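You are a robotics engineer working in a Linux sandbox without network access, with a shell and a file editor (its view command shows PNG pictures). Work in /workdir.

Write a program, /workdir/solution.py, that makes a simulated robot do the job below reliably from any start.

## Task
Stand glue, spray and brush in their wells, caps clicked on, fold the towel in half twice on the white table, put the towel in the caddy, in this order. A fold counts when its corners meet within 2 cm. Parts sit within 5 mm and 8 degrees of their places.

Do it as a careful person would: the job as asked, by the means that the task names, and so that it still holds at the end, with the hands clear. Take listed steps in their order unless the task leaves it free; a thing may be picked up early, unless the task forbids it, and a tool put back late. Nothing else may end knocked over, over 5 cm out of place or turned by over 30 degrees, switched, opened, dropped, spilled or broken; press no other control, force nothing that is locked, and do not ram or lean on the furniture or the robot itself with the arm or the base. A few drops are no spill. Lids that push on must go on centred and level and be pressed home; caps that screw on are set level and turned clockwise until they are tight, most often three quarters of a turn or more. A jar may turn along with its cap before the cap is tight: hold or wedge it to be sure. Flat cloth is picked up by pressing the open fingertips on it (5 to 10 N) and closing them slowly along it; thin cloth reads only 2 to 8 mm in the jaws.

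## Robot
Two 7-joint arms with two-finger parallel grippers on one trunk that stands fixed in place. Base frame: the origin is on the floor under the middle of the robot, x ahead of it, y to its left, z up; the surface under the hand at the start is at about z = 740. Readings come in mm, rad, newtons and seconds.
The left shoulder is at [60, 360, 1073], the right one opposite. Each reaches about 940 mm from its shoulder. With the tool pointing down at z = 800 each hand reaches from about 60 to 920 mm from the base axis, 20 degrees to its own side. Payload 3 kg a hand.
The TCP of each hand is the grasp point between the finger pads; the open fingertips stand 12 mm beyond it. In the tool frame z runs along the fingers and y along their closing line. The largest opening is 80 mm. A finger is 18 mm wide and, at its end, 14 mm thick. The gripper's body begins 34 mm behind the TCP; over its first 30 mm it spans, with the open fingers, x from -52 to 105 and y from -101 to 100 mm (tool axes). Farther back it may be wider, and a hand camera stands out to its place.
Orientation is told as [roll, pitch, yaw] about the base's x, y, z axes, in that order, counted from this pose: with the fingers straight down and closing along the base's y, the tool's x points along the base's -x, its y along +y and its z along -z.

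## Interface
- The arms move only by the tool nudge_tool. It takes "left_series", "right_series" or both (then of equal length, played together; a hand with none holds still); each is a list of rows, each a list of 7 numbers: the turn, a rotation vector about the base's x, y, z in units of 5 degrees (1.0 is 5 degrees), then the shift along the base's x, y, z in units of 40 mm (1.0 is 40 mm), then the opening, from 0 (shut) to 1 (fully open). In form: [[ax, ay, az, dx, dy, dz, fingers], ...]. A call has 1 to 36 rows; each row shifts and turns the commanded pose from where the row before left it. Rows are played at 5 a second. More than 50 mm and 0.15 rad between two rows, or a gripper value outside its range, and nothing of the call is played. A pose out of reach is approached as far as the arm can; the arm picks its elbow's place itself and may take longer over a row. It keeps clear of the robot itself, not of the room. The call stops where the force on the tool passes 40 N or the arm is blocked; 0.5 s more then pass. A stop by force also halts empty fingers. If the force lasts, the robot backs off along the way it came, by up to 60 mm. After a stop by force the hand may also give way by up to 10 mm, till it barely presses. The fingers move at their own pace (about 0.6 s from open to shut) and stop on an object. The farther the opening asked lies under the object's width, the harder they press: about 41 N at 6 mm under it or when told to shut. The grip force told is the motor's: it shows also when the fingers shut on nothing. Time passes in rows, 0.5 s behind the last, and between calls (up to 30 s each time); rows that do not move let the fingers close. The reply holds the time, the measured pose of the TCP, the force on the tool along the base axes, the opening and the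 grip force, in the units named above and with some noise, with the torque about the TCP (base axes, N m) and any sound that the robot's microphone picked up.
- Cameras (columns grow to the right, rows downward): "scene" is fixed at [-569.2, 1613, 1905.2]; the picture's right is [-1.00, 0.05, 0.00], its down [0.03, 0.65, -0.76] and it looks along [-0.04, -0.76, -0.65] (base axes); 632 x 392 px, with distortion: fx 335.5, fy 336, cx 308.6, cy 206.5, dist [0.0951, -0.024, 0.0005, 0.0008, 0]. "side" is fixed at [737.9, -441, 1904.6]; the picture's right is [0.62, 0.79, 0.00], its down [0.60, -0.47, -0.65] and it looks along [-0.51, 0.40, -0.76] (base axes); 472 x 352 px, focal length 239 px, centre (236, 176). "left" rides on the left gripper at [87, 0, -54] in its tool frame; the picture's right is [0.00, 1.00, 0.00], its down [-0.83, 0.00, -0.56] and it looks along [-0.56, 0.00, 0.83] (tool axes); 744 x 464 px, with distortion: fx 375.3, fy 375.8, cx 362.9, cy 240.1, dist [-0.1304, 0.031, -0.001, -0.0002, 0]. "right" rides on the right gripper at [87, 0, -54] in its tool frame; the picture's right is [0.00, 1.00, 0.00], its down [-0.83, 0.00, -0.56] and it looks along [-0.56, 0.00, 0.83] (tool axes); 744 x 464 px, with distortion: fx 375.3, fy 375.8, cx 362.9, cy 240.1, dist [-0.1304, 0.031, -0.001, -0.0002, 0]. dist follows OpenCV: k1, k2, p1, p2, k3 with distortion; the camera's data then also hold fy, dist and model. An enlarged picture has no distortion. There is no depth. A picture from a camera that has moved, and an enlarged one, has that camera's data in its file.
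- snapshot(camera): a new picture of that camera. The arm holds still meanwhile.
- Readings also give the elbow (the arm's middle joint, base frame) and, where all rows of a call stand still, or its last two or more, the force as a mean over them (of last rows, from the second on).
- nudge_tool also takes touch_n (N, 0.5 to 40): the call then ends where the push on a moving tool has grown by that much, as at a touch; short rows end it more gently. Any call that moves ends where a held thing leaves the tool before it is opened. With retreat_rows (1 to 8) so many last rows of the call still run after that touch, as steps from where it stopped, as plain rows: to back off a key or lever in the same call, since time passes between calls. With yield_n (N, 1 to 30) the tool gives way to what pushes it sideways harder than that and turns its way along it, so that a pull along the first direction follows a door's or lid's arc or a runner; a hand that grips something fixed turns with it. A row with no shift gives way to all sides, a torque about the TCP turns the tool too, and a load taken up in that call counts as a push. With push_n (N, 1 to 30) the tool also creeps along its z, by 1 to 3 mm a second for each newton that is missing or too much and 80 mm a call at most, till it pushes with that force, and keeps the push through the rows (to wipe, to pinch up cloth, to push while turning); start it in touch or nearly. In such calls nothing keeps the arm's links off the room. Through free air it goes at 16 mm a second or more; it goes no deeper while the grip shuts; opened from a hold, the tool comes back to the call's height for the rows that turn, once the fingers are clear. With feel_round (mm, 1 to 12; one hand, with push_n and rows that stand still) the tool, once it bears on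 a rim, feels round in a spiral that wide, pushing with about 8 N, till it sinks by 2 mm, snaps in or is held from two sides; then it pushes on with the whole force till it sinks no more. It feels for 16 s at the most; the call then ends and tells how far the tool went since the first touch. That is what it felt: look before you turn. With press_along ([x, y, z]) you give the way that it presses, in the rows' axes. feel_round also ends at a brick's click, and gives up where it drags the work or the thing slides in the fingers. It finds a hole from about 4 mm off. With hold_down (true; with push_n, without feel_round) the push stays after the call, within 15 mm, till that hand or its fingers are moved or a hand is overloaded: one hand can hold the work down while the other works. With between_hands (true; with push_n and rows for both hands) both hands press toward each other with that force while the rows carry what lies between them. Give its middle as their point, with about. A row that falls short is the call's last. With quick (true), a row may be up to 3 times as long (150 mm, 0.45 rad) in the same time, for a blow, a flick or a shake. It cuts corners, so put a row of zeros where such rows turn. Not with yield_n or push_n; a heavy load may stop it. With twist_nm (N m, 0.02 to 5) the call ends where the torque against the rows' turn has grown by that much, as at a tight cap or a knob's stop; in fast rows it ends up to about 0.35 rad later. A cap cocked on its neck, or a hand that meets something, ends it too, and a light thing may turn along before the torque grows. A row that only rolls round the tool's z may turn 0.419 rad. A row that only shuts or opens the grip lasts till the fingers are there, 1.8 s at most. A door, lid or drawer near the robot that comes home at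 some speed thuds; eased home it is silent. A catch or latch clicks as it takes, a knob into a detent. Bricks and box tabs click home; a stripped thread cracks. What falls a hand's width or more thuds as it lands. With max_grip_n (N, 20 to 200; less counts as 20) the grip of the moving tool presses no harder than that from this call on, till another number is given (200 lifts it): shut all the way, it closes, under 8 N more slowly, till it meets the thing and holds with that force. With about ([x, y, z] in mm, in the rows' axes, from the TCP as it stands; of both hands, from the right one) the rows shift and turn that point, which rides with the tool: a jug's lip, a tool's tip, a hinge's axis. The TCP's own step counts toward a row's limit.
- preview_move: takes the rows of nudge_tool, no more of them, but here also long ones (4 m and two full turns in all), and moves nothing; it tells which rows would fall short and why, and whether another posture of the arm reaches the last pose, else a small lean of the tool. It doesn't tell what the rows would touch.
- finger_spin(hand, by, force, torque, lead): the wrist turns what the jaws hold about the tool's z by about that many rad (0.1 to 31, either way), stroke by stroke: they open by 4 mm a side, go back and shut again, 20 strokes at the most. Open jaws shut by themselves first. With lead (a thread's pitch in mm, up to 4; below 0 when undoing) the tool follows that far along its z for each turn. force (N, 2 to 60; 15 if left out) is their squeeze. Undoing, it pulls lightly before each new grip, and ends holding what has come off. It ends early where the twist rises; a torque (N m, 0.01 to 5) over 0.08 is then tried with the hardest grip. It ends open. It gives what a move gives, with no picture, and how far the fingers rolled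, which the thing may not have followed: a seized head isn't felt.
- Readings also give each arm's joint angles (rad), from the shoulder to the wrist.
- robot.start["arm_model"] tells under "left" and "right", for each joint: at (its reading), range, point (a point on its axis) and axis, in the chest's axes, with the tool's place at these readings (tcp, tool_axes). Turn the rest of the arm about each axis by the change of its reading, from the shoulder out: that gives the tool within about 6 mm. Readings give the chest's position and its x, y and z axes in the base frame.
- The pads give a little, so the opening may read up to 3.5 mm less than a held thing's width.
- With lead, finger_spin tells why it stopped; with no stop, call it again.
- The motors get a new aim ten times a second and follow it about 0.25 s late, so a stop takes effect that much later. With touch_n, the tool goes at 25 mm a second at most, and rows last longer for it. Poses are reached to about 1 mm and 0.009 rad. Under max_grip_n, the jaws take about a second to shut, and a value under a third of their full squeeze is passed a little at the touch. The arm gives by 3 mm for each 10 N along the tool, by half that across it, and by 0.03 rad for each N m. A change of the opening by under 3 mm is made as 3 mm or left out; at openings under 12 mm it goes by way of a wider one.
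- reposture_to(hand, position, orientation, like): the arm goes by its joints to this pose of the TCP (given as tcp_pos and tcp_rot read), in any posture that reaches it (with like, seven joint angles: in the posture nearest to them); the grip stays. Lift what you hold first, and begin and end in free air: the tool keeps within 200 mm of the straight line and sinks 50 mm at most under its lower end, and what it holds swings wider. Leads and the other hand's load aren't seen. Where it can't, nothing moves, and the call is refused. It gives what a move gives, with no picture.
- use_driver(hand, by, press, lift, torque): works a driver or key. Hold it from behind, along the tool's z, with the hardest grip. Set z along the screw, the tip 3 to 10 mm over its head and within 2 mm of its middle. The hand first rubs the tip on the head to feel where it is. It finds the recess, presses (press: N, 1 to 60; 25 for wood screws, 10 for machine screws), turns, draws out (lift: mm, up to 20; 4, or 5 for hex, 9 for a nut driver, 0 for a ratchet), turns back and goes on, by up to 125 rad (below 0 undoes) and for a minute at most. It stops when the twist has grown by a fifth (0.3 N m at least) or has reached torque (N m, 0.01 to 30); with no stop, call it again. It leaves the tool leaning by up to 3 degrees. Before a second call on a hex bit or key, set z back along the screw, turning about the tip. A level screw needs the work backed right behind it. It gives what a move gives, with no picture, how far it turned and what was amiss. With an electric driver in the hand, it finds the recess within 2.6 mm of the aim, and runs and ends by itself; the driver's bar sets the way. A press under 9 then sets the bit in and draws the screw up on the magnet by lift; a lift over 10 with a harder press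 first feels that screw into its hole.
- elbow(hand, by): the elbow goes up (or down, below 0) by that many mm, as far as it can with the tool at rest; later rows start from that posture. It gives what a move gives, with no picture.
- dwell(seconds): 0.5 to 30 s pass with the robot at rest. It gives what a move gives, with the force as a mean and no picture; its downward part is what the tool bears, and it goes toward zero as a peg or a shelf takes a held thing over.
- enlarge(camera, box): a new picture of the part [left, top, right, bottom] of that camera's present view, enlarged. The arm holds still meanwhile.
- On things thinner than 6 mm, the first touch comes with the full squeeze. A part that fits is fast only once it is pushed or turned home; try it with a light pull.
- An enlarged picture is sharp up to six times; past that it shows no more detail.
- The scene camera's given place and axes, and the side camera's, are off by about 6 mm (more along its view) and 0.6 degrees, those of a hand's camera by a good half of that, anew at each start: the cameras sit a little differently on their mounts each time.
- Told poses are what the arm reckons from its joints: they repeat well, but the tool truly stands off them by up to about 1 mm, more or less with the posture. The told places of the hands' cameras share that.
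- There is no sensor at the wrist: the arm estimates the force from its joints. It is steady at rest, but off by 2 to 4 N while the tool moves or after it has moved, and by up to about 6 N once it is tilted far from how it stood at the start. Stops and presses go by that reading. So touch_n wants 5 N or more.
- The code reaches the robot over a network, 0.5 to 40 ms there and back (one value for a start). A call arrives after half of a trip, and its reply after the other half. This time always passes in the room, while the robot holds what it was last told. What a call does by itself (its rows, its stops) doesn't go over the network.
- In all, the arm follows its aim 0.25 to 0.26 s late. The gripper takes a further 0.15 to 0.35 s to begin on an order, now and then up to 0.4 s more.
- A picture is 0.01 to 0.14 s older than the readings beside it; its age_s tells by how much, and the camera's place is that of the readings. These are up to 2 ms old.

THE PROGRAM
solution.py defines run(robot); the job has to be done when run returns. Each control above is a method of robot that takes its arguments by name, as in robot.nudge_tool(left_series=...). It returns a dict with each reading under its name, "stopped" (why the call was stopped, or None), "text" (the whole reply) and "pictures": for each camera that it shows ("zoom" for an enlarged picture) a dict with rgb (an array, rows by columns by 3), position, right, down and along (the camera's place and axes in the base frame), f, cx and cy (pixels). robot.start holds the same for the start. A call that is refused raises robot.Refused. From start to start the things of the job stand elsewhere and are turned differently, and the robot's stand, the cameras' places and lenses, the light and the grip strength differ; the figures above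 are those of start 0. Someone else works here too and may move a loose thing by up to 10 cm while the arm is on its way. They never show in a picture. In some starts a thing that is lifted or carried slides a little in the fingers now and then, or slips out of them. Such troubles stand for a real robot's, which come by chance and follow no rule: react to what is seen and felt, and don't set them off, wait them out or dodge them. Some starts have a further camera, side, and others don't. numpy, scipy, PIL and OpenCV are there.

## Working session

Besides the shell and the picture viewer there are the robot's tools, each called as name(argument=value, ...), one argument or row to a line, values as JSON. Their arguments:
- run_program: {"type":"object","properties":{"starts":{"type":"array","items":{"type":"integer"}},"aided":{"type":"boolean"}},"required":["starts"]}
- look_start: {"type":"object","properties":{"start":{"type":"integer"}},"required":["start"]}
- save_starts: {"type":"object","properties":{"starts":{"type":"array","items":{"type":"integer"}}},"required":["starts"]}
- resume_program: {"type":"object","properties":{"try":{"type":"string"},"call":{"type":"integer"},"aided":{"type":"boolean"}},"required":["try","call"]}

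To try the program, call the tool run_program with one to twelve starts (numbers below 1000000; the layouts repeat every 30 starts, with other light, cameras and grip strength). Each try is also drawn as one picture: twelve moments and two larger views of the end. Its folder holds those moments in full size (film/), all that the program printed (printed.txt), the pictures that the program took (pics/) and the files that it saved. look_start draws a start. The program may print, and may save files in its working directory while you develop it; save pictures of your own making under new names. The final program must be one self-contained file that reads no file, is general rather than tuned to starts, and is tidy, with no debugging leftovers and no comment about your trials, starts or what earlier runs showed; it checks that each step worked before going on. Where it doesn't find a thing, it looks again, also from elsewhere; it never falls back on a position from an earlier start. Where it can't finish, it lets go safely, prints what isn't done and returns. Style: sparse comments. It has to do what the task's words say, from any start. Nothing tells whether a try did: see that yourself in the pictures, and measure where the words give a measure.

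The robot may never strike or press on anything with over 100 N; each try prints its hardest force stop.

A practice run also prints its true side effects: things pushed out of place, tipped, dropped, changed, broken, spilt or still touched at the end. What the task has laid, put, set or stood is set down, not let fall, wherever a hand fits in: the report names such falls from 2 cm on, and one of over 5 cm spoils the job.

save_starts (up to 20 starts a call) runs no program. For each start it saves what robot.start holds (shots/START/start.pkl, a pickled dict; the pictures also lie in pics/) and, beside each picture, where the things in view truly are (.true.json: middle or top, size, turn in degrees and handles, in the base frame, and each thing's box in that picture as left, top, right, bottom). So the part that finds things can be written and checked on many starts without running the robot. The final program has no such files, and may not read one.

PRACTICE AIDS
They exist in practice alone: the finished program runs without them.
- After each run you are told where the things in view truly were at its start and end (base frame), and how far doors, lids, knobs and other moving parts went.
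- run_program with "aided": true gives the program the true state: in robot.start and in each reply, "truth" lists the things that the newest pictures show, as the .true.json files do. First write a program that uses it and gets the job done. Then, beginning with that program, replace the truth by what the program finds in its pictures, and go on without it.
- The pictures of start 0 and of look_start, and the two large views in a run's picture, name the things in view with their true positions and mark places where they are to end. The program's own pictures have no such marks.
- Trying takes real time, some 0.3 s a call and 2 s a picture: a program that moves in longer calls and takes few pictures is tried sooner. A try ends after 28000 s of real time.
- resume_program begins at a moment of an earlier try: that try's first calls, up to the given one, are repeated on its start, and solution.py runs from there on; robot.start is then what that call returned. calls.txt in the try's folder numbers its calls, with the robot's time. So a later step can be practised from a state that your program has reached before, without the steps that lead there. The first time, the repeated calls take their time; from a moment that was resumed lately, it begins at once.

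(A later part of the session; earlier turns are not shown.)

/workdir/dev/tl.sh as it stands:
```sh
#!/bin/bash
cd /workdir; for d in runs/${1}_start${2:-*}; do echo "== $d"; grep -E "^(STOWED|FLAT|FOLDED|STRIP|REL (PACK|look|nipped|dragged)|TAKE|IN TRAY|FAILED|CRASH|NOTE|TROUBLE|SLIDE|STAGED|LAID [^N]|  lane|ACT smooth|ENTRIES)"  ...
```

run_program(
  starts=[42,43,44,45,46,47,48,49,50,51,52,53],
  aided=true,
)

```text
start 42: the program ran to its end; ended at 813 s after 622 calls; force stops 0; side effects: none; picture: runs/113_start42/film.png
truly, at the start (base frame, mm): glue stick middle [477.0, 154.0, 786.0], turned -128.0 degrees; bed spray middle [551.0, 250.0, 792.0], turned -128.0 degrees; nozzle brush middle [422.0, 275.0, 752.0], turned -38.0 degrees; glue cap middle [504.0, 287.0, 757.0], turned -128.0 degrees; spray cap middle [429.0, 190.0, 760.0], turned -128.0 degrees; towel middle [514.0, -253.0, 767.0], its own corners [[471.0, -273.0, 744.0], [550.0, -341.0, 757.0], [459.0, -308.0, 757.0], [521.0, -135.0, 741.0]], 19% lying open; white table top [696.0, -283.0, 740.0], turned -90.0 degrees; caddy top [471.0, 236.0, 744.0], turned -128.0 degrees; caddy middle [495.0, 218.0, 756.0], turned -128.0 degrees; fan carrier middle [686.0, 539.0, 764.0], turned 0.0 degrees
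truly, at the end (base frame, mm): glue stick middle [627.0, 205.0, 786.0], turned -93.0 degrees; bed spray middle [585.0, 149.0, 792.0], turned -128.0 degrees; nozzle brush middle [542.0, 93.0, 795.0], turned 47.0 degrees; glue cap middle [627.0, 205.0, 822.0], turned -127.0 degrees; spray cap middle [585.0, 149.0, 830.0], turned -129.0 degrees; towel middle [480.0, 239.0, 750.0], its own corners [[376.0, 232.0, 745.0], [379.0, 219.0, 755.0], [376.0, 226.0, 749.0], [378.0, 215.0, 745.0]], 25% lying open; white table top [696.0, -283.0, 740.0], turned -90.0 degrees; caddy top [471.0, 237.0, 744.0], turned -128.0 degrees; folded teal t-shirt middle [511.0, -741.0, 771.0], turned -89.0 degrees; folded teal t-shirt middle [520.0, -737.0, 750.0], turned -91.0 degrees; fan carrier middle [686.0, 539.0, 764.0], turned 0.0 degrees

start 43: the program ran to its end; ended at 722 s after 726 calls; force stops 2, the hardest at 40 N; side effects: caddy is still touched; picture: runs/113_start43/film.png
truly, at the start (base frame, mm): glue stick middle [467.0, 252.0, 786.0], turned -21.0 degrees; bed spray middle [353.0, 296.0, 792.0], turned -21.0 degrees; nozzle brush middle [366.0, 164.0, 752.0], turned 69.0 degrees; glue cap middle [331.0, 240.0, 757.0], turned -21.0 degrees; spray cap middle [445.0, 196.0, 760.0], turned -21.0 degrees; towel middle [480.0, -170.0, 768.0], its own corners [[430.0, -198.0, 741.0], [503.0, -256.0, 760.0], [416.0, -216.0, 782.0], [475.0, -48.0, 741.0]], 18% lying open; white table top [646.0, -134.0, 740.0], turned -90.0 degrees; caddy top [389.0, 223.0, 744.0], turned -21.0 degrees; caddy middle [400.0, 251.0, 756.0], turned -21.0 degrees
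truly, at the end (base frame, mm): glue stick middle [430.0, 275.0, 786.0], turned -114.0 degrees; bed spray middle [391.0, 217.0, 792.0], turned -114.0 degrees; nozzle brush middle [349.0, 160.0, 795.0], turned 160.0 degrees; glue cap middle [302.0, 318.0, 757.0], turned 95.0 degrees; spray cap middle [266.0, 287.0, 761.0], turned -169.0 degrees; towel middle [480.0, -170.0, 768.0], its own corners [[430.0, -198.0, 741.0], [503.0, -256.0, 760.0], [416.0, -216.0, 782.0], [475.0, -48.0, 741.0]], 18% lying open; white table top [646.0, -134.0, 740.0], turned -90.0 degrees; caddy top [273.0, 299.0, 744.0], turned -125.0 degrees; caddy middle [298.0, 282.0, 756.0], turned -125.0 degrees; fan carrier middle [636.0, 689.0, 764.0], turned 0.0 degrees
Not done: standing glue, spray and brush in their wells, caps on; folding the towel twice; putting the towel in the caddy (the right hand was stopped on its way: out of reach).
The hands are not clear: the right hand was stopped on its way: out of reach.

start 44: the program ran to its end; ended at 652 s after 517 calls; force stops 0; side effects: none; picture: runs/113_start44/film.png
truly, at the start (base frame, mm): glue stick middle [600.0, 228.0, 786.0], turned 69.0 degrees; bed spray middle [556.0, 114.0, 792.0], turned 69.0 degrees; nozzle brush middle [688.0, 127.0, 752.0], turned 159.0 degrees; glue cap middle [612.0, 93.0, 757.0], turned 69.0 degrees; spray cap middle [656.0, 206.0, 760.0], turned 69.0 degrees; towel middle [466.0, -280.0, 767.0], its own corners [[411.0, -286.0, 742.0], [461.0, -381.0, 743.0], [428.0, -291.0, 805.0], [494.0, -153.0, 741.0]], 22% lying open; white table top [646.0, -233.0, 740.0], turned -90.0 degrees; caddy top [629.0, 150.0, 744.0], turned 69.0 degrees; caddy middle [601.0,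 161.0, 756.0], turned 69.0 degrees; winder leaflet middle [935.0, -343.0, 873.0], turned -90.0 degrees; box leaflet middle [935.0, 107.0, 873.0], turned -90.0 degrees
truly, at the end (base frame, mm): glue stick middle [478.0, 97.0, 786.0], turned 68.0 degrees; bed spray middle [503.0, 163.0, 792.0], turned 68.0 degrees; nozzle brush middle [522.0, 230.0, 796.0], turned -21.0 degrees; glue cap middle [478.0, 97.0, 822.0], turned 69.0 degrees; spray cap middle [503.0, 163.0, 830.0], turned 67.0 degrees; towel middle [617.0, 148.0, 750.0], its own corners [[640.0, 41.0, 747.0], [649.0, 51.0, 747.0], [641.0, 60.0, 754.0], [636.0, 41.0, 745.0]], 25% lying open; white table top [646.0, -233.0, 740.0], turned -90.0 degrees; caddy top [636.0, 111.0, 744.0], turned 69.0 degrees; folded teal t-shirt middle [461.0, -691.0, 771.0], turned -89.0 degrees; folded teal t-shirt middle [470.0, -687.0, 750.0], turned -91.0 degrees; fan carrier middle [636.0, 589.0, 764.0], turned 0.0 degrees

start 45: the program ran to its end; ended at 542 s after 392 calls; force stops 1, the hardest at 40 N; side effects: none; picture: runs/113_start45/film.png
truly, at the start (base frame, mm): glue stick middle [551.0, 169.0, 786.0], turned 13.0 degrees; bed spray middle [432.0, 141.0, 792.0], turned 13.0 degrees; nozzle brush middle [517.0, 40.0, 752.0], turned 103.0 degrees; glue cap middle [445.0, 82.0, 757.0], turned 13.0 degrees; spray cap middle [564.0, 110.0, 760.0], turned 13.0 degrees; towel middle [471.0, -377.0, 763.0], its own corners [[423.0, -388.0, 741.0], [468.0, -486.0, 741.0], [524.0, -391.0, 782.0], [505.0, -256.0, 741.0]], 24% lying open; white table top [646.0, -333.0, 740.0], turned -90.0 degrees; caddy top [503.0, 101.0, 744.0], turned 13.0 degrees; caddy middle [496.0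, 130.0, 756.0], turned 13.0 degrees; fan carrier middle [636.0, 489.0, 764.0], turned 0.0 degrees; box leaflet middle [935.0, 7.0, 873.0], turned -90.0 degrees
truly, at the end (base frame, mm): glue stick middle [399.0, 223.0, 786.0], turned 13.0 degrees; bed spray middle [467.0, 238.0, 792.0], turned 27.0 degrees; nozzle brush middle [535.0, 251.0, 795.0], turned -166.0 degrees; glue cap middle [399.0, 223.0, 822.0], turned 11.0 degrees; spray cap middle [467.0, 238.0, 830.0], turned -2.0 degrees; towel middle [503.0, 118.0, 748.0], its own corners [[439.0, 52.0, 755.0], [440.0, 42.0, 748.0], [421.0, 40.0, 748.0], [418.0, 45.0, 749.0]], 27% lying open; white table top [646.0, -333.0, 740.0], turned -90.0 degrees; caddy top [497.0, 97.0, 744.0], turned 12.0 degrees; folded teal t-shirt middle [461.0, -791.0, 771.0], turned -89.0 degrees; folded teal t-shirt middle [470.0, -787.0, 750.0], turned -91.0 degrees; fan carrier middle [636.0, 489.0, 764.0], turned 0.0 degrees
Not done: putting the towel in the caddy (its folds have shifted).

start 46: the program ran to its end; ended at 1098 s after 688 calls; force stops 0; side effects: none; picture: runs/113_start46/film.png
truly, at the start (base frame, mm): glue stick middle [534.0, 142.0, 786.0], turned -14.0 degrees; bed spray middle [416.0, 172.0, 792.0], turned -14.0 degrees; nozzle brush middle [445.0, 43.0, 752.0], turned 76.0 degrees; glue cap middle [401.0, 114.0, 757.0], turned -14.0 degrees; spray cap middle [519.0, 84.0, 760.0], turned -14.0 degrees; towel middle [436.0, -273.0, 767.0], its own corners [[382.0, -262.0, 749.0], [417.0, -354.0, 759.0], [372.0, -283.0, 803.0], [485.0, -183.0, 743.0]], 21% lying open; white table top [646.0, -283.0, 740.0], turned -90.0 degrees; caddy top [461.0, 104.0, 744.0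], turned -14.0 degrees; caddy middle [468.0, 133.0, 756.0], turned -14.0 degrees; fan carrier middle [636.0, 539.0, 764.0], turned 0.0 degrees
truly, at the end (base frame, mm): glue stick middle [427.0, 259.0, 786.0], turned -30.0 degrees; bed spray middle [496.0, 243.0, 792.0], turned -14.0 degrees; nozzle brush middle [563.0, 225.0, 795.0], turned -180.0 degrees; glue cap middle [427.0, 259.0, 822.0], turned -29.0 degrees; spray cap middle [496.0, 243.0, 830.0], turned -15.0 degrees; towel middle [456.0, 103.0, 749.0], its own corners [[509.0, 12.0, 745.0], [510.0, 15.0, 756.0], [502.0, 11.0, 753.0], [502.0, 8.0, 745.0]], 26% lying open; white table top [646.0, -283.0, 740.0], turned -90.0 degrees; caddy top [461.0, 104.0, 744.0], turned -14.0 degrees; folded teal t-shirt middle [461.0, -741.0, 771.0], turned -89.0 degrees; folded teal t-shirt middle [470.0, -737.0, 750.0], turned -91.0 degrees; fan carrier middle [636.0, 539.0, 764.0], turned 0.0 degrees

start 47: the program ran to its end; ended at 552 s after 601 calls; force stops 0; side effects: none; picture: runs/113_start47/film.png
truly, at the start (base frame, mm): glue stick middle [558.0, 129.0, 786.0], turned 156.0 degrees; bed spray middle [669.0, 79.0, 792.0], turned 156.0 degrees; nozzle brush middle [664.0, 211.0, 752.0], turned -114.0 degrees; glue cap middle [694.0, 133.0, 757.0], turned 156.0 degrees; spray cap middle [583.0, 184.0, 760.0], turned 156.0 degrees; towel middle [550.0, -275.0, 766.0], its own corners [[497.0, -282.0, 744.0], [554.0, -375.0, 748.0], [475.0, -305.0, 762.0], [602.0, -170.0, 741.0]], 19% lying open; white table top [746.0, -283.0, 740.0], turned -90.0 degrees; caddy top [637.0, 154.0, 744.0], turned 156.0 degrees; caddy middle [625.0, 126.0, 756.0], turned 156.0 degrees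; fan carrier middle [736.0, 539.0, 764.0], turned 0.0 degrees
truly, at the end (base frame, mm): glue stick middle [642.0, -6.0, 786.0], turned 155.0 degrees; bed spray middle [578.0, 23.0, 792.0], turned 156.0 degrees; nozzle brush middle [517.0, 59.0, 796.0], turned 156.0 degrees; glue cap middle [642.0, -6.0, 822.0], turned 155.0 degrees; spray cap middle [578.0, 23.0, 830.0], turned 155.0 degrees; towel middle [550.0, -275.0, 766.0], its own corners [[497.0, -282.0, 744.0], [554.0, -375.0, 748.0], [475.0, -305.0, 762.0], [602.0, -170.0, 741.0]], 19% lying open; white table top [746.0, -283.0, 740.0], turned -90.0 degrees; caddy top [637.0, 154.0, 744.0], turned 156.0 degrees; folded teal t-shirt middle [561.0, -741.0, 771.0], turned -89.0 degrees; folded teal t-shirt middle [570.0, -737.0, 750.0], turned -91.0 degrees
Not done: standing glue, spray and brush in their wells, caps on; folding the towel twice; putting the towel in the caddy (the brush could not be put in place).

start 48: the program ran to its end; ended at 772 s after 607 calls; force stops 1, the hardest at 40 N; side effects: none; picture: runs/113_start48/film.png
truly, at the start (base frame, mm): glue stick middle [571.0, 126.0, 786.0], turned 75.0 degrees; bed spray middle [541.0, 7.0, 792.0], turned 75.0 degrees; nozzle brush middle [670.0, 35.0, 752.0], turned 165.0 degrees; glue cap middle [599.0, -8.0, 757.0], turned 75.0 degrees; spray cap middle [629.0, 110.0, 760.0], turned 75.0 degrees; towel middle [586.0, -317.0, 765.0], its own corners [[543.0, -330.0, 743.0], [613.0, -408.0, 742.0], [523.0, -337.0, 752.0], [606.0, -187.0, 741.0]], 20% lying open; white table top [746.0, -333.0, 740.0], turned -90.0 degrees; caddy top [609.0, 52.0, 744.0], turned 75.0 degrees; caddy middle [580.0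, 59.0, 756.0], turned 75.0 degrees
truly, at the end (base frame, mm): glue stick middle [434.0, 5.0, 786.0], turned -73.0 degrees; bed spray middle [589.0, 119.0, 760.0], turned 66.0 degrees; nozzle brush middle [476.0, 137.0, 795.0], turned -41.0 degrees; glue cap middle [434.0, 5.0, 822.0], turned 58.0 degrees; spray cap middle [679.0, 87.0, 761.0], turned 83.0 degrees; towel middle [586.0, -317.0, 765.0], its own corners [[543.0, -330.0, 743.0], [613.0, -408.0, 742.0], [523.0, -337.0, 752.0], [606.0, -187.0, 741.0]], 20% lying open; white table top [746.0, -333.0, 740.0], turned -90.0 degrees; caddy top [591.0, 27.0, 744.0], turned 72.0 degrees; folded teal t-shirt middle [561.0, -791.0, 771.0], turned -89.0 degrees; folded teal t-shirt middle [570.0, -787.0, 750.0], turned -91.0 degrees
Not done: standing glue, spray and brush in their wells, caps on; folding the towel twice; putting the towel in the caddy (the spray could not be put in place).

start 49: the program ran to its end; ended at 2076 s after 1219 calls; force stops 1, the hardest at 40 N; side effects: none; picture: runs/113_start49/film.png
truly, at the start (base frame, mm): glue stick middle [444.0, 283.0, 786.0], turned 163.0 degrees; bed spray middle [561.0, 248.0, 792.0], turned 163.0 degrees; nozzle brush middle [538.0, 378.0, 752.0], turned -107.0 degrees; glue cap middle [578.0, 305.0, 757.0], turned 163.0 degrees; spray cap middle [462.0, 340.0, 760.0], turned 163.0 degrees; towel middle [439.0, -152.0, 771.0], its own corners [[402.0, -170.0, 741.0], [477.0, -245.0, 746.0], [393.0, -159.0, 780.0], [476.0, -50.0, 741.0]], 18% lying open; white table top [646.0, -233.0, 740.0], turned -90.0 degrees; caddy top [520.0, 318.0, 744.0], turned 163.0 degrees; caddy middle [511.0, 289.0, 756.0], turned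 163.0 degrees; box leaflet middle [935.0, 107.0, 873.0], turned -90.0 degrees; fan carrier middle [636.0, 589.0, 764.0], turned 0.0 degrees
truly, at the end (base frame, mm): glue stick middle [546.0, 161.0, 786.0], turned 148.0 degrees; bed spray middle [478.0, 180.0, 792.0], turned 163.0 degrees; nozzle brush middle [412.0, 199.0, 795.0], turned 163.0 degrees; glue cap middle [546.0, 161.0, 822.0], turned 149.0 degrees; spray cap middle [478.0, 180.0, 830.0], turned 149.0 degrees; towel middle [521.0, 298.0, 750.0], its own corners [[622.0, 316.0, 745.0], [616.0, 328.0, 756.0], [622.0, 328.0, 756.0], [621.0, 323.0, 754.0]], 25% lying open; white table top [646.0, -233.0, 740.0], turned -90.0 degrees; caddy top [520.0, 318.0, 744.0], turned 163.0 degrees; folded teal t-shirt middle [461.0, -691.0, 771.0], turned -89.0 degrees; folded teal t-shirt middle [469.0, -687.0, 750.0], turned -91.0 degrees; fan carrier middle [636.0, 589.0, 764.0], turned 0.0 degrees; caddy middle [511.0, 289.0, 756.0], turned 163.0 degrees
Not done: putting the towel in the caddy (the hands were stopped: stopped in row 13 (left hand): the force on the tool passed its limit at 40 N (the readings are from after the stop); the commanded pose is now the measured one).

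start 50: the program ran to its end; ended at 445 s after 327 calls; force stops 0; side effects: none; picture: runs/113_start50/film.png
truly, at the start (base frame, mm): glue stick middle [365.0, 221.0, 786.0], turned -176.0 degrees; bed spray middle [486.0, 229.0, 792.0], turned -176.0 degrees; nozzle brush middle [420.0, 343.0, 752.0], turned -86.0 degrees; glue cap middle [483.0, 289.0, 757.0], turned -176.0 degrees; spray cap middle [361.0, 281.0, 760.0], turned -176.0 degrees; towel middle [458.0, -222.0, 766.0], its own corners [[405.0, -238.0, 744.0], [479.0, -294.0, 742.0], [405.0, -289.0, 783.0], [476.0, -110.0, 741.0]], 20% lying open; white table top [646.0, -233.0, 740.0], turned -90.0 degrees; caddy top [423.0, 280.0, 744.0], turned -176.0 degrees; caddy middle [425.0, 250.0, 756.0], turned -176.0 degrees; fan carrier middle [636.0, 589.0, 764.0], turned 0.0 degrees; box leaflet middle [935.0, 107.0, 873.0], turned -90.0 degrees
truly, at the end (base frame, mm): glue stick middle [501.0, 142.0, 786.0], turned -176.0 degrees; bed spray middle [432.0, 137.0, 792.0], turned -176.0 degrees; nozzle brush middle [361.0, 133.0, 795.0], turned 168.0 degrees; glue cap middle [501.0, 142.0, 822.0], turned -176.0 degrees; spray cap middle [432.0, 137.0, 830.0], turned 154.0 degrees; towel middle [419.0, 269.0, 748.0], its own corners [[495.0, 345.0, 747.0], [492.0, 336.0, 754.0], [499.0, 337.0, 745.0], [497.0, 343.0, 746.0]], 24% lying open; white table top [646.0, -233.0, 740.0], turned -90.0 degrees; caddy top [423.0, 280.0, 744.0], turned -176.0 degrees; folded teal t-shirt middle [461.0, -691.0, 771.0], turned -89.0 degrees; folded teal t-shirt middle [469.0, -687.0, 750.0], turned -91.0 degrees; fan carrier middle [636.0, 589.0, 764.0], turned 0.0 degrees

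start 51: the program ran to its end; ended at 756 s after 500 calls; force stops 0; side effects: none; picture: runs/113_start51/film.png
truly, at the start (base frame, mm): glue stick middle [458.0, 105.0, 786.0], turned -127.0 degrees; bed spray middle [531.0, 203.0, 792.0], turned -127.0 degrees; nozzle brush middle [401.0, 226.0, 752.0], turned -37.0 degrees; glue cap middle [483.0, 239.0, 757.0], turned -127.0 degrees; spray cap middle [410.0, 141.0, 760.0], turned -127.0 degrees; towel middle [437.0, -252.0, 765.0], its own corners [[384.0, -249.0, 747.0], [430.0, -352.0, 750.0], [395.0, -250.0, 803.0], [493.0, -167.0, 741.0]], 21% lying open; white table top [646.0, -233.0, 740.0], turned -90.0 degrees; caddy top [451.0, 188.0, 744.0], turned -127.0 degrees; caddy middle [475.0, 170.0, 756.0], turned -127.0 degrees; fan carrier middle [636.0, 589.0, 764.0], turned 0.0 degrees; winder leaflet middle [935.0, -343.0, 873.0], turned -90.0 degrees
truly, at the end (base frame, mm): glue stick middle [607.0, 159.0, 786.0], turned -127.0 degrees; bed spray middle [566.0, 103.0, 792.0], turned -127.0 degrees; nozzle brush middle [524.0, 46.0, 795.0], turned 150.0 degrees; glue cap middle [607.0, 159.0, 822.0], turned -126.0 degrees; spray cap middle [566.0, 103.0, 830.0], turned -112.0 degrees; towel middle [445.0, 187.0, 750.0], its own corners [[338.0, 166.0, 752.0], [338.0, 180.0, 747.0], [351.0, 182.0, 750.0], [349.0, 159.0, 752.0]], 26% lying open; white table top [646.0, -233.0, 740.0], turned -90.0 degrees; caddy top [451.0, 188.0, 744.0], turned -127.0 degrees; folded teal t-shirt middle [461.0, -691.0, 771.0], turned -89.0 degrees; folded teal t-shirt middle [470.0, -687.0, 750.0], turned -91.0 degrees; fan carrier middle [636.0, 589.0, 764.0], turned 0.0 degrees

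start 52: the program ran to its end; ended at 791 s after 521 calls; force stops 0; side effects: none; picture: runs/113_start52/film.png
truly, at the start (base frame, mm): glue stick middle [558.0, 316.0, 786.0], turned 84.0 degrees; bed spray middle [546.0, 195.0, 792.0], turned 84.0 degrees; nozzle brush middle [669.0, 242.0, 752.0], turned 174.0 degrees; glue cap middle [605.0, 189.0, 757.0], turned 84.0 degrees; spray cap middle [618.0, 310.0, 760.0], turned 84.0 degrees; towel middle [452.0, -137.0, 764.0], its own corners [[407.0, -148.0, 746.0], [473.0, -218.0, 754.0], [385.0, -176.0, 741.0], [451.0, -22.0, 741.0]], 18% lying open; white table top [646.0, -183.0, 740.0], turned -90.0 degrees; caddy top [607.0, 249.0, 744.0], turned 84.0 degrees; caddy middle [577.0, 252.0, 756.0], turned 84.0 degrees; fan carrier middle [636.0, 639.0, 764.0], turned 0.0 degrees; box leaflet middle [935.0, 157.0, 873.0], turned -90.0 degrees
truly, at the end (base frame, mm): glue stick middle [457.0, 195.0, 786.0], turned 84.0 degrees; bed spray middle [465.0, 264.0, 792.0], turned 84.0 degrees; nozzle brush middle [472.0, 333.0, 795.0], turned -20.0 degrees; glue cap middle [457.0, 195.0, 822.0], turned 84.0 degrees; spray cap middle [465.0, 264.0, 830.0], turned 84.0 degrees; towel middle [591.0, 246.0, 749.0], its own corners [[639.0, 155.0, 745.0], [648.0, 157.0, 745.0], [646.0, 157.0, 755.0], [637.0, 164.0, 765.0]], 25% lying open; white table top [646.0, -183.0, 740.0], turned -90.0 degrees; caddy top [607.0, 249.0, 744.0], turned 84.0 degrees; folded teal t-shirt middle [461.0, -641.0, 771.0], turned -89.0 degrees; folded teal t-shirt middle [470.0, -637.0, 750.0], turned -91.0 degrees; fan carrier middle [636.0, 639.0, 764.0], turned 0.0 degrees; caddy middle [577.0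, 252.0, 756.0], turned 84.0 degrees

start 53: the program ran to its end; ended at 463 s after 354 calls; force stops 0; side effects: none; picture: runs/113_start53/film.png
truly, at the start (base frame, mm): glue stick middle [384.0, 292.0, 786.0], turned 163.0 degrees; bed spray middle [501.0, 256.0, 792.0], turned 163.0 degrees; nozzle brush middle [479.0, 387.0, 752.0], turned -107.0 degrees; glue cap middle [519.0, 314.0, 757.0], turned 163.0 degrees; spray cap middle [402.0, 350.0, 760.0], turned 163.0 degrees; towel middle [434.0, -120.0, 768.0], its own corners [[380.0, -122.0, 741.0], [441.0, -202.0, 759.0], [375.0, -137.0, 803.0], [440.0, 7.0, 741.0]], 21% lying open; white table top [646.0, -134.0, 740.0], turned -90.0 degrees; caddy top [460.0, 327.0, 744.0], turned 163.0 degrees; caddy middle [451.0, 298.0, 756.0], turned 163.0 degrees
truly, at the end (base frame, mm): glue stick middle [484.0, 170.0, 786.0], turned 163.0 degrees; bed spray middle [417.0, 191.0, 792.0], turned 162.0 degrees; nozzle brush middle [352.0, 212.0, 795.0], turned 162.0 degrees; glue cap middle [484.0, 170.0, 822.0], turned 149.0 degrees; spray cap middle [417.0, 191.0, 830.0], turned 139.0 degrees; towel middle [454.0, 316.0, 749.0], its own corners [[550.0, 358.0, 748.0], [545.0, 353.0, 751.0], [551.0, 353.0, 745.0], [551.0, 356.0, 746.0]], 25% lying open; white table top [646.0, -134.0, 740.0], turned -90.0 degrees; caddy top [460.0, 327.0, 744.0], turned 163.0 degrees; folded teal t-shirt middle [461.0, -591.0, 771.0], turned -89.0 degrees; folded teal t-shirt middle [469.0, -587.0, 750.0], turned -91.0 degrees; fan carrier middle [636.0, 689.0, 764.0], turned 0.0 degrees; caddy middle [451.0, 298.0, 756.0], turned 163.0 degrees
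```

```bash
cd /workdir; sed -i 's/|ENTRIES)"/|ENTRIES|CURL|STATE)"/' dev/tl.sh; for s in 42 44 45 46 49; do W=140 bash dev/tl.sh 113 $s | grep -v "^  lane"; done
```

```text
== runs/113_start42
TROUBLE the glue slipped out
NOTE draw out glue
NOTE draw out glue
NOTE draw out glue
TROUBLE the fingers can't get there
NOTE draw out glue
NOTE draw out brush
TROUBLE the fingers can't get there
NOTE draw out brush
TROUBLE the fingers can't get there
NOTE draw out brush
TROUBLE the fingers can't get there
NOTE draw out brush
TROUBLE the fingers can't get there
NOTE draw out brush
TROUBLE the fingers can't get there
TROUBLE the left hand was stopped on its way: stopped in row 27 (left hand): the held thing left the tool; the commanded pose is now the mea
NOTE straightened left [ 0.6 -0.1  0.   2.6 -0.   0.7 -1.2]
STOWED at call 407 449.5
NOTE straightened right [-0.2  0.3  0.1  1.9  0.1  0.9 -1.7]
CURL [np.float64(0.2), np.float64(12.3)] shear -2 False
CURL [np.float64(12.3), np.float64(0.8)] shear 1 False
CURL [np.float64(-1.7), np.float64(1.8)] shear -1 False
FLAT at call 520 657.0
STRIP top-bottom [[-1, -1, 2], [4, -1, 5]]
FOLDED 1 at call 539 True True [158. 320.] 0.505 [5. 4. 3. 4.]
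TAKE right [[17, 0, 6], [16, 0, 1], [18, 5, 6], [18, 5, 5]] [44.0, 4.0] [0, 0]
TAKE left [[7, 13, 6], [6, 14, 1], [3, 29, 4], [2, 28, 3]] [3.5, 4.0] [10, 0]
TAKE up [[4, 17, 6], [4, 17, 1], [6, 22, 5], [6, 21, 3]] [3.5, 4.0] [-1, -1]
REL PACKET spread 15 / 15 [[4, 0, 1], [-2, 0, 10], [2, 7, 1], [-4, -6, 1]] [30.2, 30.0]
FOLDED 2 at call 567 True True [163. 163.] 0.257 [8. 4. 6. 8.]
NOTE straightened left [ 0.2 -0.4  0.   2.7 -0.   0.9 -1.4]
STATE [ 493. -127.  -48.] local [276. 238.] 79
REL look spread 15 / 15 [[4, 0, 1], [-2, 0, 10], [2, 7, 1], [-4, -6, 1]] [80.0, 79.8]
ENTRIES [(788, [215.0, 45.0], (-90, 0, -12)), (1258, [250.0, -55.0], (-90, 0, -12)), (1807, [-215.0, 45.0], (90, 0, -12)), (2459, [-250.0, -
SLIDE right 23 23 [0. 0. 0.] [161.   0.   0.]
STATE [381.  37. 112.] local [214.  49.] -121
REL look spread 15 / 15 [[-3, 1, 1], [3, -1, 10], [-3, -6, 1], [8, 4, 1]] [80.0, 79.8]
STAGED at call 596
REL nipped spread 15 / 15 [[-2, 1, 1], [2, -1, 10], [-4, -5, 1], [8, 3, 1]] [3.5, 79.8]
REL dragged spread 17 / 17 [[-3, 8, 5], [2, -4, 16], [0, 4, 9], [0, -8, 5]] [3.5, 79.8]
NOTE straightened left [-0.1 -0.   0.3  2.4  0.3  0.7 -1.5]
STATE [485. 239. 368.] local [-10.  10.] 136
REL look spread 17 / 17 [[-1, 10, 5], [2, -4, 15], [-1, 4, 9], [1, -8, 5]] [80.0, 79.8]
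IN TRAY [163. 165.] 0.25 [ 8.  5. 26.  6.] 806.1
== runs/113_start44
NOTE felt 3.1
TROUBLE the brush is no longer where it was seen
TROUBLE the glue is no longer where it was seen
TROUBLE the glue is no longer where it was seen
STOWED at call 305 328.2
NOTE straightened left [ 0.4  0.  -0.2  2.2 -0.   0.9 -1.1]
CURL [np.float64(-5.8), np.float64(0.5)] shear -2 False
FLAT at call 372 454.4
STRIP top-bottom [[1, -6, 2], [2, -4, 6]]
NOTE straightened right [ 0.2  0.  -0.2  2.4 -0.   0.8 -1.5]
FOLDED 1 at call 393 True True [158. 321.] 0.503 [5. 5. 5. 2.]
TAKE right [[18, 2, 7], [18, 2, 1], [18, 4, 3], [19, 4, 1]] [43.5, 3.7] [-1, 0]
TAKE left [[9, 17, 7], [10, 16, 1], [7, 24, 3], [7, 23, 1]] [3.4, 3.7] [9, 0]
TAKE up [[7, 19, 7], [8, 18, 1], [9, 18, 3], [10, 17, 1]] [3.7, 3.7] [-2, 0]
REL PACKET spread 8 / 11 [[2, 3, 2], [-3, -2, 2], [-2, 2, 8], [5, -2, 1]] [29.6, 29.9]
FOLDED 2 at call 422 True True [160. 162.] 0.256 [4. 3. 7. 4.]
STATE [492. -60. -45.] local [-245.   52.] -113
REL look spread 8 / 11 [[2, 3, 2], [-3, -2, 2], [-2, 2, 8], [5, -2, 1]] [79.9, 79.9]
ENTRIES [(207, [-250.0, -55.0], (90, 0, -12)), (896, [-208.0, -218.0], (78, 12, -12))]
SLIDE right 23 23 [0. 0. 0.] [113.   0.   0.]
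STATE [ 590. -103.   68.] local [-250.  -55.] -1
REL look spread 8 / 11 [[-4, 1, 2], [2, -1, 2], [0, -2, 8], [0, 6, 1]] [79.9, 79.9]
STAGED at call 448
REL nipped spread 8 / 9 [[-3, 0, 3], [3, -2, 2], [0, 0, 9], [0, 4, 1]] [3.7, 79.9]
REL dragged spread 10 / 12 [[-1, -2, 6], [5, 2, 6], [1, 4, 13], [-5, -2, 5]] [3.7, 79.9]
STATE [609. 152. 103.] local [-6. 19.] 34
REL look spread 9 / 10 [[-2, -2, 6], [4, 2, 6], [2, 2, 12], [-4, -2, 5]] [79.9, 79.9]
REL nipped spread 12 / 12 [[-2, -2, 6], [6, 2, 6], [2, 2, 12], [-6, -2, 5]] [0.0, 79.9]
STATE [616. 126. 102.] local [-27.   3.] 33
REL look spread 12 / 12 [[-2, -2, 6], [6, 2, 6], [2, 2, 12], [-6, -2, 5]] [79.9, 79.9]
REL nipped spread 12 / 12 [[-2, -2, 6], [6, 2, 6], [2, 2, 12], [-6, -2, 5]] [0.0, 79.9]
STATE [620. 102. 100.] local [-48.  -9.] 31
REL look spread 12 / 12 [[-2, -2, 6], [6, 2, 6], [2, 2, 12], [-6, -2, 5]] [79.9, 79.9]
REL nipped spread 25 / 26 [[-2, -5, 7], [8, 5, 7], [2, 18, 13], [-6, -6, 5]] [2.7, 79.9]
REL dragged spread 24 / 25 [[-1, -6, 7], [9, 6, 8], [1, 18, 13], [-4, -6, 5]] [2.7, 79.9]
STATE [617. 151. 106.] local [-4. 12.] 37
REL look spread 20 / 22 [[0, -5, 7], [8, 5, 7], [0, 14, 14], [-4, -5, 5]] [79.9, 79.9]
IN TRAY [161. 171.] 0.252 [16.  8. 11. 17.] 643.9
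== runs/113_start45
STOWED at call 177 182.1
NOTE lost
CURL [np.float64(-21.2), np.float64(3.4)] shear -4 False
FLAT at call 245 322.4
STRIP top-bottom [[1, -14, -1], [3, -4, 9]]
NOTE straightened right [ 0.3  0.  -0.4  2.4  0.   0.8 -1.7]
FOLDED 1 at call 266 True True [160. 322.] 0.504 [7. 6. 4. 5.]
TAKE right [[15, 3, 10], [16, 3, 1], [20, 6, 4], [19, 6, 3]] [43.9, 4.1] [0, -1]
TAKE left [[7, 14, 10], [8, 14, 1], [2, 30, 3], [2, 30, 3]] [3.6, 4.1] [11, -2]
TAKE up [[3, 17, 11], [4, 17, 1], [2, 26, 4], [2, 26, 3]] [3.1, 4.1] [-1, -2]
TAKE left [[2, 17, 10], [3, 18, 1], [1, 26, 4], [1, 26, 3]] [3.6, 4.1] [13, -1]
TAKE up [[2, 18, 10], [3, 18, 1], [1, 26, 4], [1, 25, 3]] [3.8, 4.1] [-2, -1]
REL PACKET spread 10 / 15 [[1, 0, 15], [-2, -6, 4], [-1, 0, 2], [5, 0, 1]] [29.8, 30.0]
FOLDED 2 at call 306 True True [161. 163.] 0.257 [3. 6. 7. 5.]
NOTE straightened left [ 0.2 -0.4 -0.   2.7 -0.   0.9 -1.4]
STATE [ 495. -114.  -48.] local [ -58. -208.] -61
REL look spread 10 / 15 [[1, 0, 15], [-2, -6, 4], [-1, 0, 2], [5, 0, 1]] [79.9, 79.9]
ENTRIES [(175, [-208.0, -218.0], (90, 0, -12)), (423, [45.0, -250.0], (-90, 0, -12)), (654, [208.0, -218.0], (-90, 0, -12))]
SLIDE left 23 23 [-120.    0.    0.] [-14.   0.   0.]
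STATE [ 347. -159.   59.] local [-212. -218.] 46
REL look spread 9 / 14 [[0, 1, 15], [6, -1, 4], [0, -2, 1], [-2, 4, 1]] [79.9, 79.9]
STAGED at call 336
REL nipped spread 9 / 15 [[1, 0, 15], [6, 0, 4], [-1, -2, 1], [-2, 4, 1]] [4.3, 79.9]
REL dragged spread 11 / 14 [[4, 2, 17], [4, -2, 8], [-4, -2, 6], [-6, 3, 6]] [4.3, 79.9]
STATE [495. 116.  48.] local [-5. 17.] 35
REL look spread 11 / 14 [[2, 2, 17], [4, -2, 8], [-2, -2, 6], [-6, 3, 6]] [79.9, 79.9]
REL nipped spread 31 / 31 [[16, 14, 14], [10, -2, 9], [-10, -4, 9], [-12, 2, 9]] [2.6, 79.9]
REL dragged spread 27 / 27 [[12, 10, 14], [10, -2, 9], [-10, -4, 8], [-13, 2, 9]] [2.6, 79.9]
STATE [511. 124.  46.] local [12. 21.] 32
REL look spread 23 / 23 [[8, 9, 15], [12, -2, 9], [-8, -3, 8], [-12, 2, 9]] [79.9, 79.9]
REL nipped spread 22 / 23 [[9, 8, 15], [10, -2, 8], [-9, -4, 8], [-12, 2, 9]] [0.0, 79.9]
STATE [507. 120.  45.] local [ 6. 17.] 32
REL look spread 22 / 23 [[9, 8, 15], [10, -2, 8], [-9, -4, 8], [-12, 2, 9]] [79.7, 79.9]
IN TRAY [160. 174.] 0.26 [ 3. 14. 18. 12.] 533.3
FAILED its folds have shifted
== runs/113_start46
NOTE felt -1.4
TROUBLE the left hand was stopped on its way: stopped in row 6 (left hand): the held thing left the tool; the commanded pose is now the meas
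STOWED at call 205 213.7
NOTE straightened left [ 0.4 -0.3  0.   2.6 -0.   0.9 -0.9]
ACT smooth
CURL [np.float64(15.8), np.float64(0.9)] shear -4 True
ACT smooth
NOTE straightened right [-0.1 -0.1  0.5  2.  -0.3  1.5 -1. ]
CURL [np.float64(11.4), np.float64(-9.5)] shear -6 True
ACT smooth
ACT smooth
ACT smooth
CURL [np.float64(9.3), np.float64(-1.8)] shear -3 True
NOTE straightened left [ 0.6  0.8  0.   1.2 -0.   1.2 -0.9]
CURL [np.float64(3.1), np.float64(14.3)] shear 0 True
CURL [np.float64(0.3), np.float64(0.1)] shear -3 True
FLAT at call 563 928.4
STRIP top-bottom [[16, -20, 13], [3, -5, 0]]
FOLDED 1 at call 582 True True [158. 321.] 0.505 [5. 5. 5. 3.]
TAKE right [[16, 3, 5], [16, 3, 6], [16, 6, 19], [19, 5, 6]] [43.7, 3.8] [0, 0]
TAKE left [[7, 15, 5], [7, 15, 6], [3, 27, 19], [2, 27, 5]] [2.9, 3.8] [9, -1]
TAKE up [[4, 18, 6], [3, 19, 6], [4, 24, 19], [3, 24, 5]] [2.9, 3.8] [2, -1]
TAKE left [[7, 16, 5], [6, 16, 5], [4, 26, 19], [3, 25, 5]] [3.1, 3.8] [15, 1]
TAKE up [[5, 17, 5], [4, 18, 6], [4, 24, 19], [3, 23, 5]] [3.1, 3.8] [-1, 0]
TAKE left [[9, 13, 5], [9, 14, 5], [3, 24, 19], [1, 26, 4]] [3.2, 3.8] [13, 1]
TAKE up [[6, 17, 5], [5, 17, 6], [4, 22, 19], [3, 23, 5]] [3.2, 3.8] [-1, -1]
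TAKE left [[8, 14, 5], [7, 15, 5], [4, 26, 19], [2, 27, 4]] [3.2, 3.8] [14, 0]
TAKE up [[5, 17, 5], [4, 18, 6], [6, 22, 19], [4, 22, 5]] [3.1, 3.8] [0, 0]
REL PACKET spread 14 / 14 [[-4, 0, 1], [-4, -2, 11], [4, 10, 8], [4, 0, 1]] [29.9, 29.9]
FOLDED 2 at call 638 True True [163. 167.] 0.261 [9. 8. 7. 8.]
STATE [ 494. -197.  -49.] local [ 104. -284.] -35
REL look spread 14 / 14 [[-4, 0, 1], [-4, -2, 11], [4, 10, 8], [4, 0, 1]] [79.6, 79.9]
ENTRIES [(123, [208.0, -218.0], (-90, 0, -12)), (369, [45.0, -250.0], (-90, 0, -12)), (397, [250.0, -55.0], (-90, 0, -12))]
SLIDE right 23 23 [-30.   0.   0.] [140.   0.   0.]
STATE [ 610. -160.  120.] local [ 208. -220.] 134
REL look spread 13 / 13 [[4, 0, 1], [4, 2, 11], [-4, -7, 8], [-4, 0, 1]] [79.6, 79.9]
STAGED at call 664
REL nipped spread 13 / 15 [[4, 0, 1], [4, 3, 13], [-6, -4, 10], [-4, 0, 1]] [4.0, 79.9]
REL dragged spread 11 / 16 [[4, -2, 5], [4, 2, 17], [-6, 2, 14], [-4, -6, 5]] [4.0, 79.9]
STATE [455. 108. 477.] local [-8.  2.] 132
REL look spread 11 / 15 [[4, 0, 5], [4, 4, 16], [-4, 0, 13], [-4, -4, 5]] [79.7, 79.9]
IN TRAY [161. 165.] 0.249 [ 5.  8. 11. 16.] 1089.2
== runs/113_start49
STOWED at call 177 184.2
NOTE straightened left [ 0.1 -0.3 -0.   2.5 -0.   0.9 -1.2]
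CURL [np.float64(1.6), np.float64(9.4)] shear 0 True
CURL [np.float64(-0.7), np.float64(-3.5)] shear 0 True
FLAT at call 308 443.5
STRIP top-bottom [[0, 3, 1], [3, 0, 1]]
FOLDED 1 at call 327 True True [159. 321.] 0.503 [6. 5. 5. 4.]
TAKE right [[16, 3, 6], [17, 3, 5], [16, 3, 2], [16, 3, 1]] [43.8, 4.2] [0, 0]
TAKE left [[6, 18, 6], [7, 17, 4], [1, 26, 2], [2, 25, 1]] [2.9, 4.2] [11, 0]
TAKE up [[6, 19, 6], [7, 18, 4], [1, 24, 2], [2, 22, 1]] [2.9, 4.2] [2, -2]
TAKE left [[0, 25, 5], [1, 27, 4], [-7, 35, 2], [-7, 39, 1]] [13.1, 4.2] [13, 0]
TAKE up [[-3, 31, 6], [-2, 32, 5], [-3, 24, 1], [-4, 29, 1]] [12.5, 4.2] [1, 1]
TAKE left [[-3, 27, 6], [-1, 28, 5], [1, 20, 1], [0, 24, 1]] [13.1, 4.2] [13, 1]
TAKE up [[-8, 39, 6], [-7, 38, 5], [1, 20, 1], [0, 24, 1]] [12.5, 4.2] [-1, 0]
TAKE left [[-14, 49, 7], [-12, 48, 5], [-7, 30, 1], [-8, 37, 1]] [12.5, 4.2] [14, 1]
TAKE up [[-19, 54, 7], [-17, 53, 5], [-6, 28, 1], [-8, 35, 1]] [11.5, 4.2] [0, 0]
REL PACKET spread 47 / 49 [[-12, -10, 1], [18, 12, 7], [12, 10, 9], [-14, -23, 19]] [29.8, 30.1]
FOLDED 2 at call 386 True False [170. 184.] 0.275 [17. 17. 13. 28.]
NOTE straightened left [ 0.2 -0.4 -0.   2.7 -0.   0.9 -1.4]
NOTE straightened right [-0.1  0.3  0.1  2.   0.   0.9 -1.6]
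ACT smooth
ACT smooth
CURL [np.float64(-2.4), np.float64(16.2)] shear 1 True
CURL [np.float64(10.6), np.float64(1.2)] shear 0 True
NOTE straightened left [ 0.5  0.6  0.   1.5 -0.   1.1 -1. ]
CURL [np.float64(-3.6), np.float64(9.0)] shear 2 False
FLAT at call 526 832.1
STRIP top-bottom [[1, 3, 1], [16, 23, 23]]
FOLDED 1 at call 545 True True [158. 320.] 0.504 [4. 3. 3. 3.]
TAKE right [[16, 5, 24], [19, 3, 1], [19, 3, 2], [18, 3, 1]] [44.2, 4.2] [2, 2]
TAKE left [[5, 21, 24], [5, 21, 1], [-11, 46, 1], [-1, 25, 1]] [2.2, 4.2] [12, 2]
TAKE up [[3, 19, 24], [4, 21, 1], [-11, 40, 1], [1, 18, 1]] [2.2, 4.2] [0, 1]
TAKE left [[-20, 59, 24], [-24, 57, 1], [-9, 40, 1], [15, 6, 1]] [3.5, 4.2] [15, 1]
TAKE up [[-22, 59, 24], [-24, 58, 1], [-12, 40, 1], [15, 6, 1]] [3.5, 4.2] [1, 2]
REL PACKET spread 71 / 75 [[6, 16, 1], [-44, -27, 1], [-6, 5, 7], [24, -5, 26]] [30.4, 30.1]
FOLDED 2 at call 582 True False [181. 187.] 0.283 [43. 13. 20. 30.]
NOTE straightened right [-0.1  0.3  0.1  2.   0.   0.9 -1.6]
ACT smooth
CURL [np.float64(1.8), np.float64(13.2)] shear 1 True
ACT smooth
CURL [np.float64(-4.0), np.float64(11.5)] shear 0 True
CURL [np.float64(6.6), np.float64(2.2)] shear 1 True
FLAT at call 906 1539.7
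STRIP top-bottom [[3, -15, 15], [10, -31, -9]]
FOLDED 1 at call 925 True False [158. 330.] 0.505 [ 5. 35. 15.  2.]
ACT smooth
NOTE straightened right [ 0.9  0.1 -0.3  1.8 -0.3  1.6 -0.9]
CURL [np.float64(6.4), np.float64(1.9)] shear 6 True
NOTE straightened left [ 0.6  0.6  0.   1.5  0.   1.1 -1. ]
ACT smooth
ACT smooth
CURL [np.float64(6.3), np.float64(-13.6)] shear 3 False
FLAT at call 1101 1908.2
STRIP top-bottom [[3, 4, 9], [3, 6, 1]]
NOTE straightened right [ 0.2  0.  -0.1  2.3 -0.   0.8 -1.5]
FOLDED 1 at call 1122 True True [158. 321.] 0.502 [5. 4. 3. 4.]
TAKE right [[17, 5, 5], [17, 5, 4], [15, 4, 10], [14, 3, 1]] [44.2, 3.8] [2, 0]
TAKE left [[5, 21, 5], [5, 21, 4], [0, 25, 9], [1, 23, 1]] [3.2, 3.8] [13, 0]
TAKE up [[5, 21, 5], [5, 21, 4], [0, 23, 10], [1, 21, 1]] [3.2, 3.8] [0, 1]
TAKE left [[7, 19, 5], [7, 20, 4], [-1, 22, 9], [1, 20, 1]] [2.9, 3.8] [12, -1]
TAKE up [[7, 19, 5], [6, 20, 4], [-4, 25, 9], [-2, 22, 1]] [3.2, 3.8] [1, 1]
TAKE left [[9, 18, 4], [8, 19, 3], [-1, 23, 9], [1, 20, 1]] [3.5, 3.8] [15, 1]
TAKE up [[7, 20, 5], [6, 21, 4], [-1, 22, 10], [0, 19, 1]] [3.5, 3.8] [2, 1]
REL PACKET spread 14 / 17 [[8, 4, 1], [0, -4, 12], [-4, 0, 12], [0, 0, 9]] [30.1, 30.1]
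FOLDED 2 at call 1169 True True [160. 162.] 0.254 [2. 3. 4. 6.]
STATE [493. -48. -44.] local [-76. 357.] 152
REL look spread 14 / 17 [[8, 4, 1], [0, -4, 12], [-4, 0, 12], [0, 0, 9]] [80.0, 80.0]
ENTRIES [(606, [-215.0, 45.0], (90, 0, -12)), (1513, [215.0, 45.0], (-90, 0, -12)), (1648, [-250.0, -55.0], (90, 0, -12)), (2205, [250.0, -5
SLIDE left 23 23 [-150.    0.    0.] [-2.  0.  0.]
STATE [716. 211. 103.] local [-216.   46.] -61
REL look spread 14 / 17 [[-10, 0, 1], [1, 4, 12], [3, -4, 12], [-1, 0, 9]] [80.0, 80.0]
STAGED at call 1196
REL nipped spread 14 / 18 [[-11, 0, 1], [1, 4, 12], [3, -2, 12], [-1, 0, 9]] [3.8, 80.0]
REL dragged spread 16 / 20 [[4, -10, 5], [-6, 2, 18], [0, 4, 19], [0, -2, 18]] [3.5, 80.0]
STATE [517. 298. 195.] local [-1. 20.] 31
REL look spread 14 / 18 [[0, -10, 5], [-6, 2, 16], [0, 2, 16], [0, -2, 14]] [80.0, 80.0]
FAILED the hands were stopped: stopped in row 13 (left hand): the force on the tool passed its limit at 40 N (the readings are from after th
```

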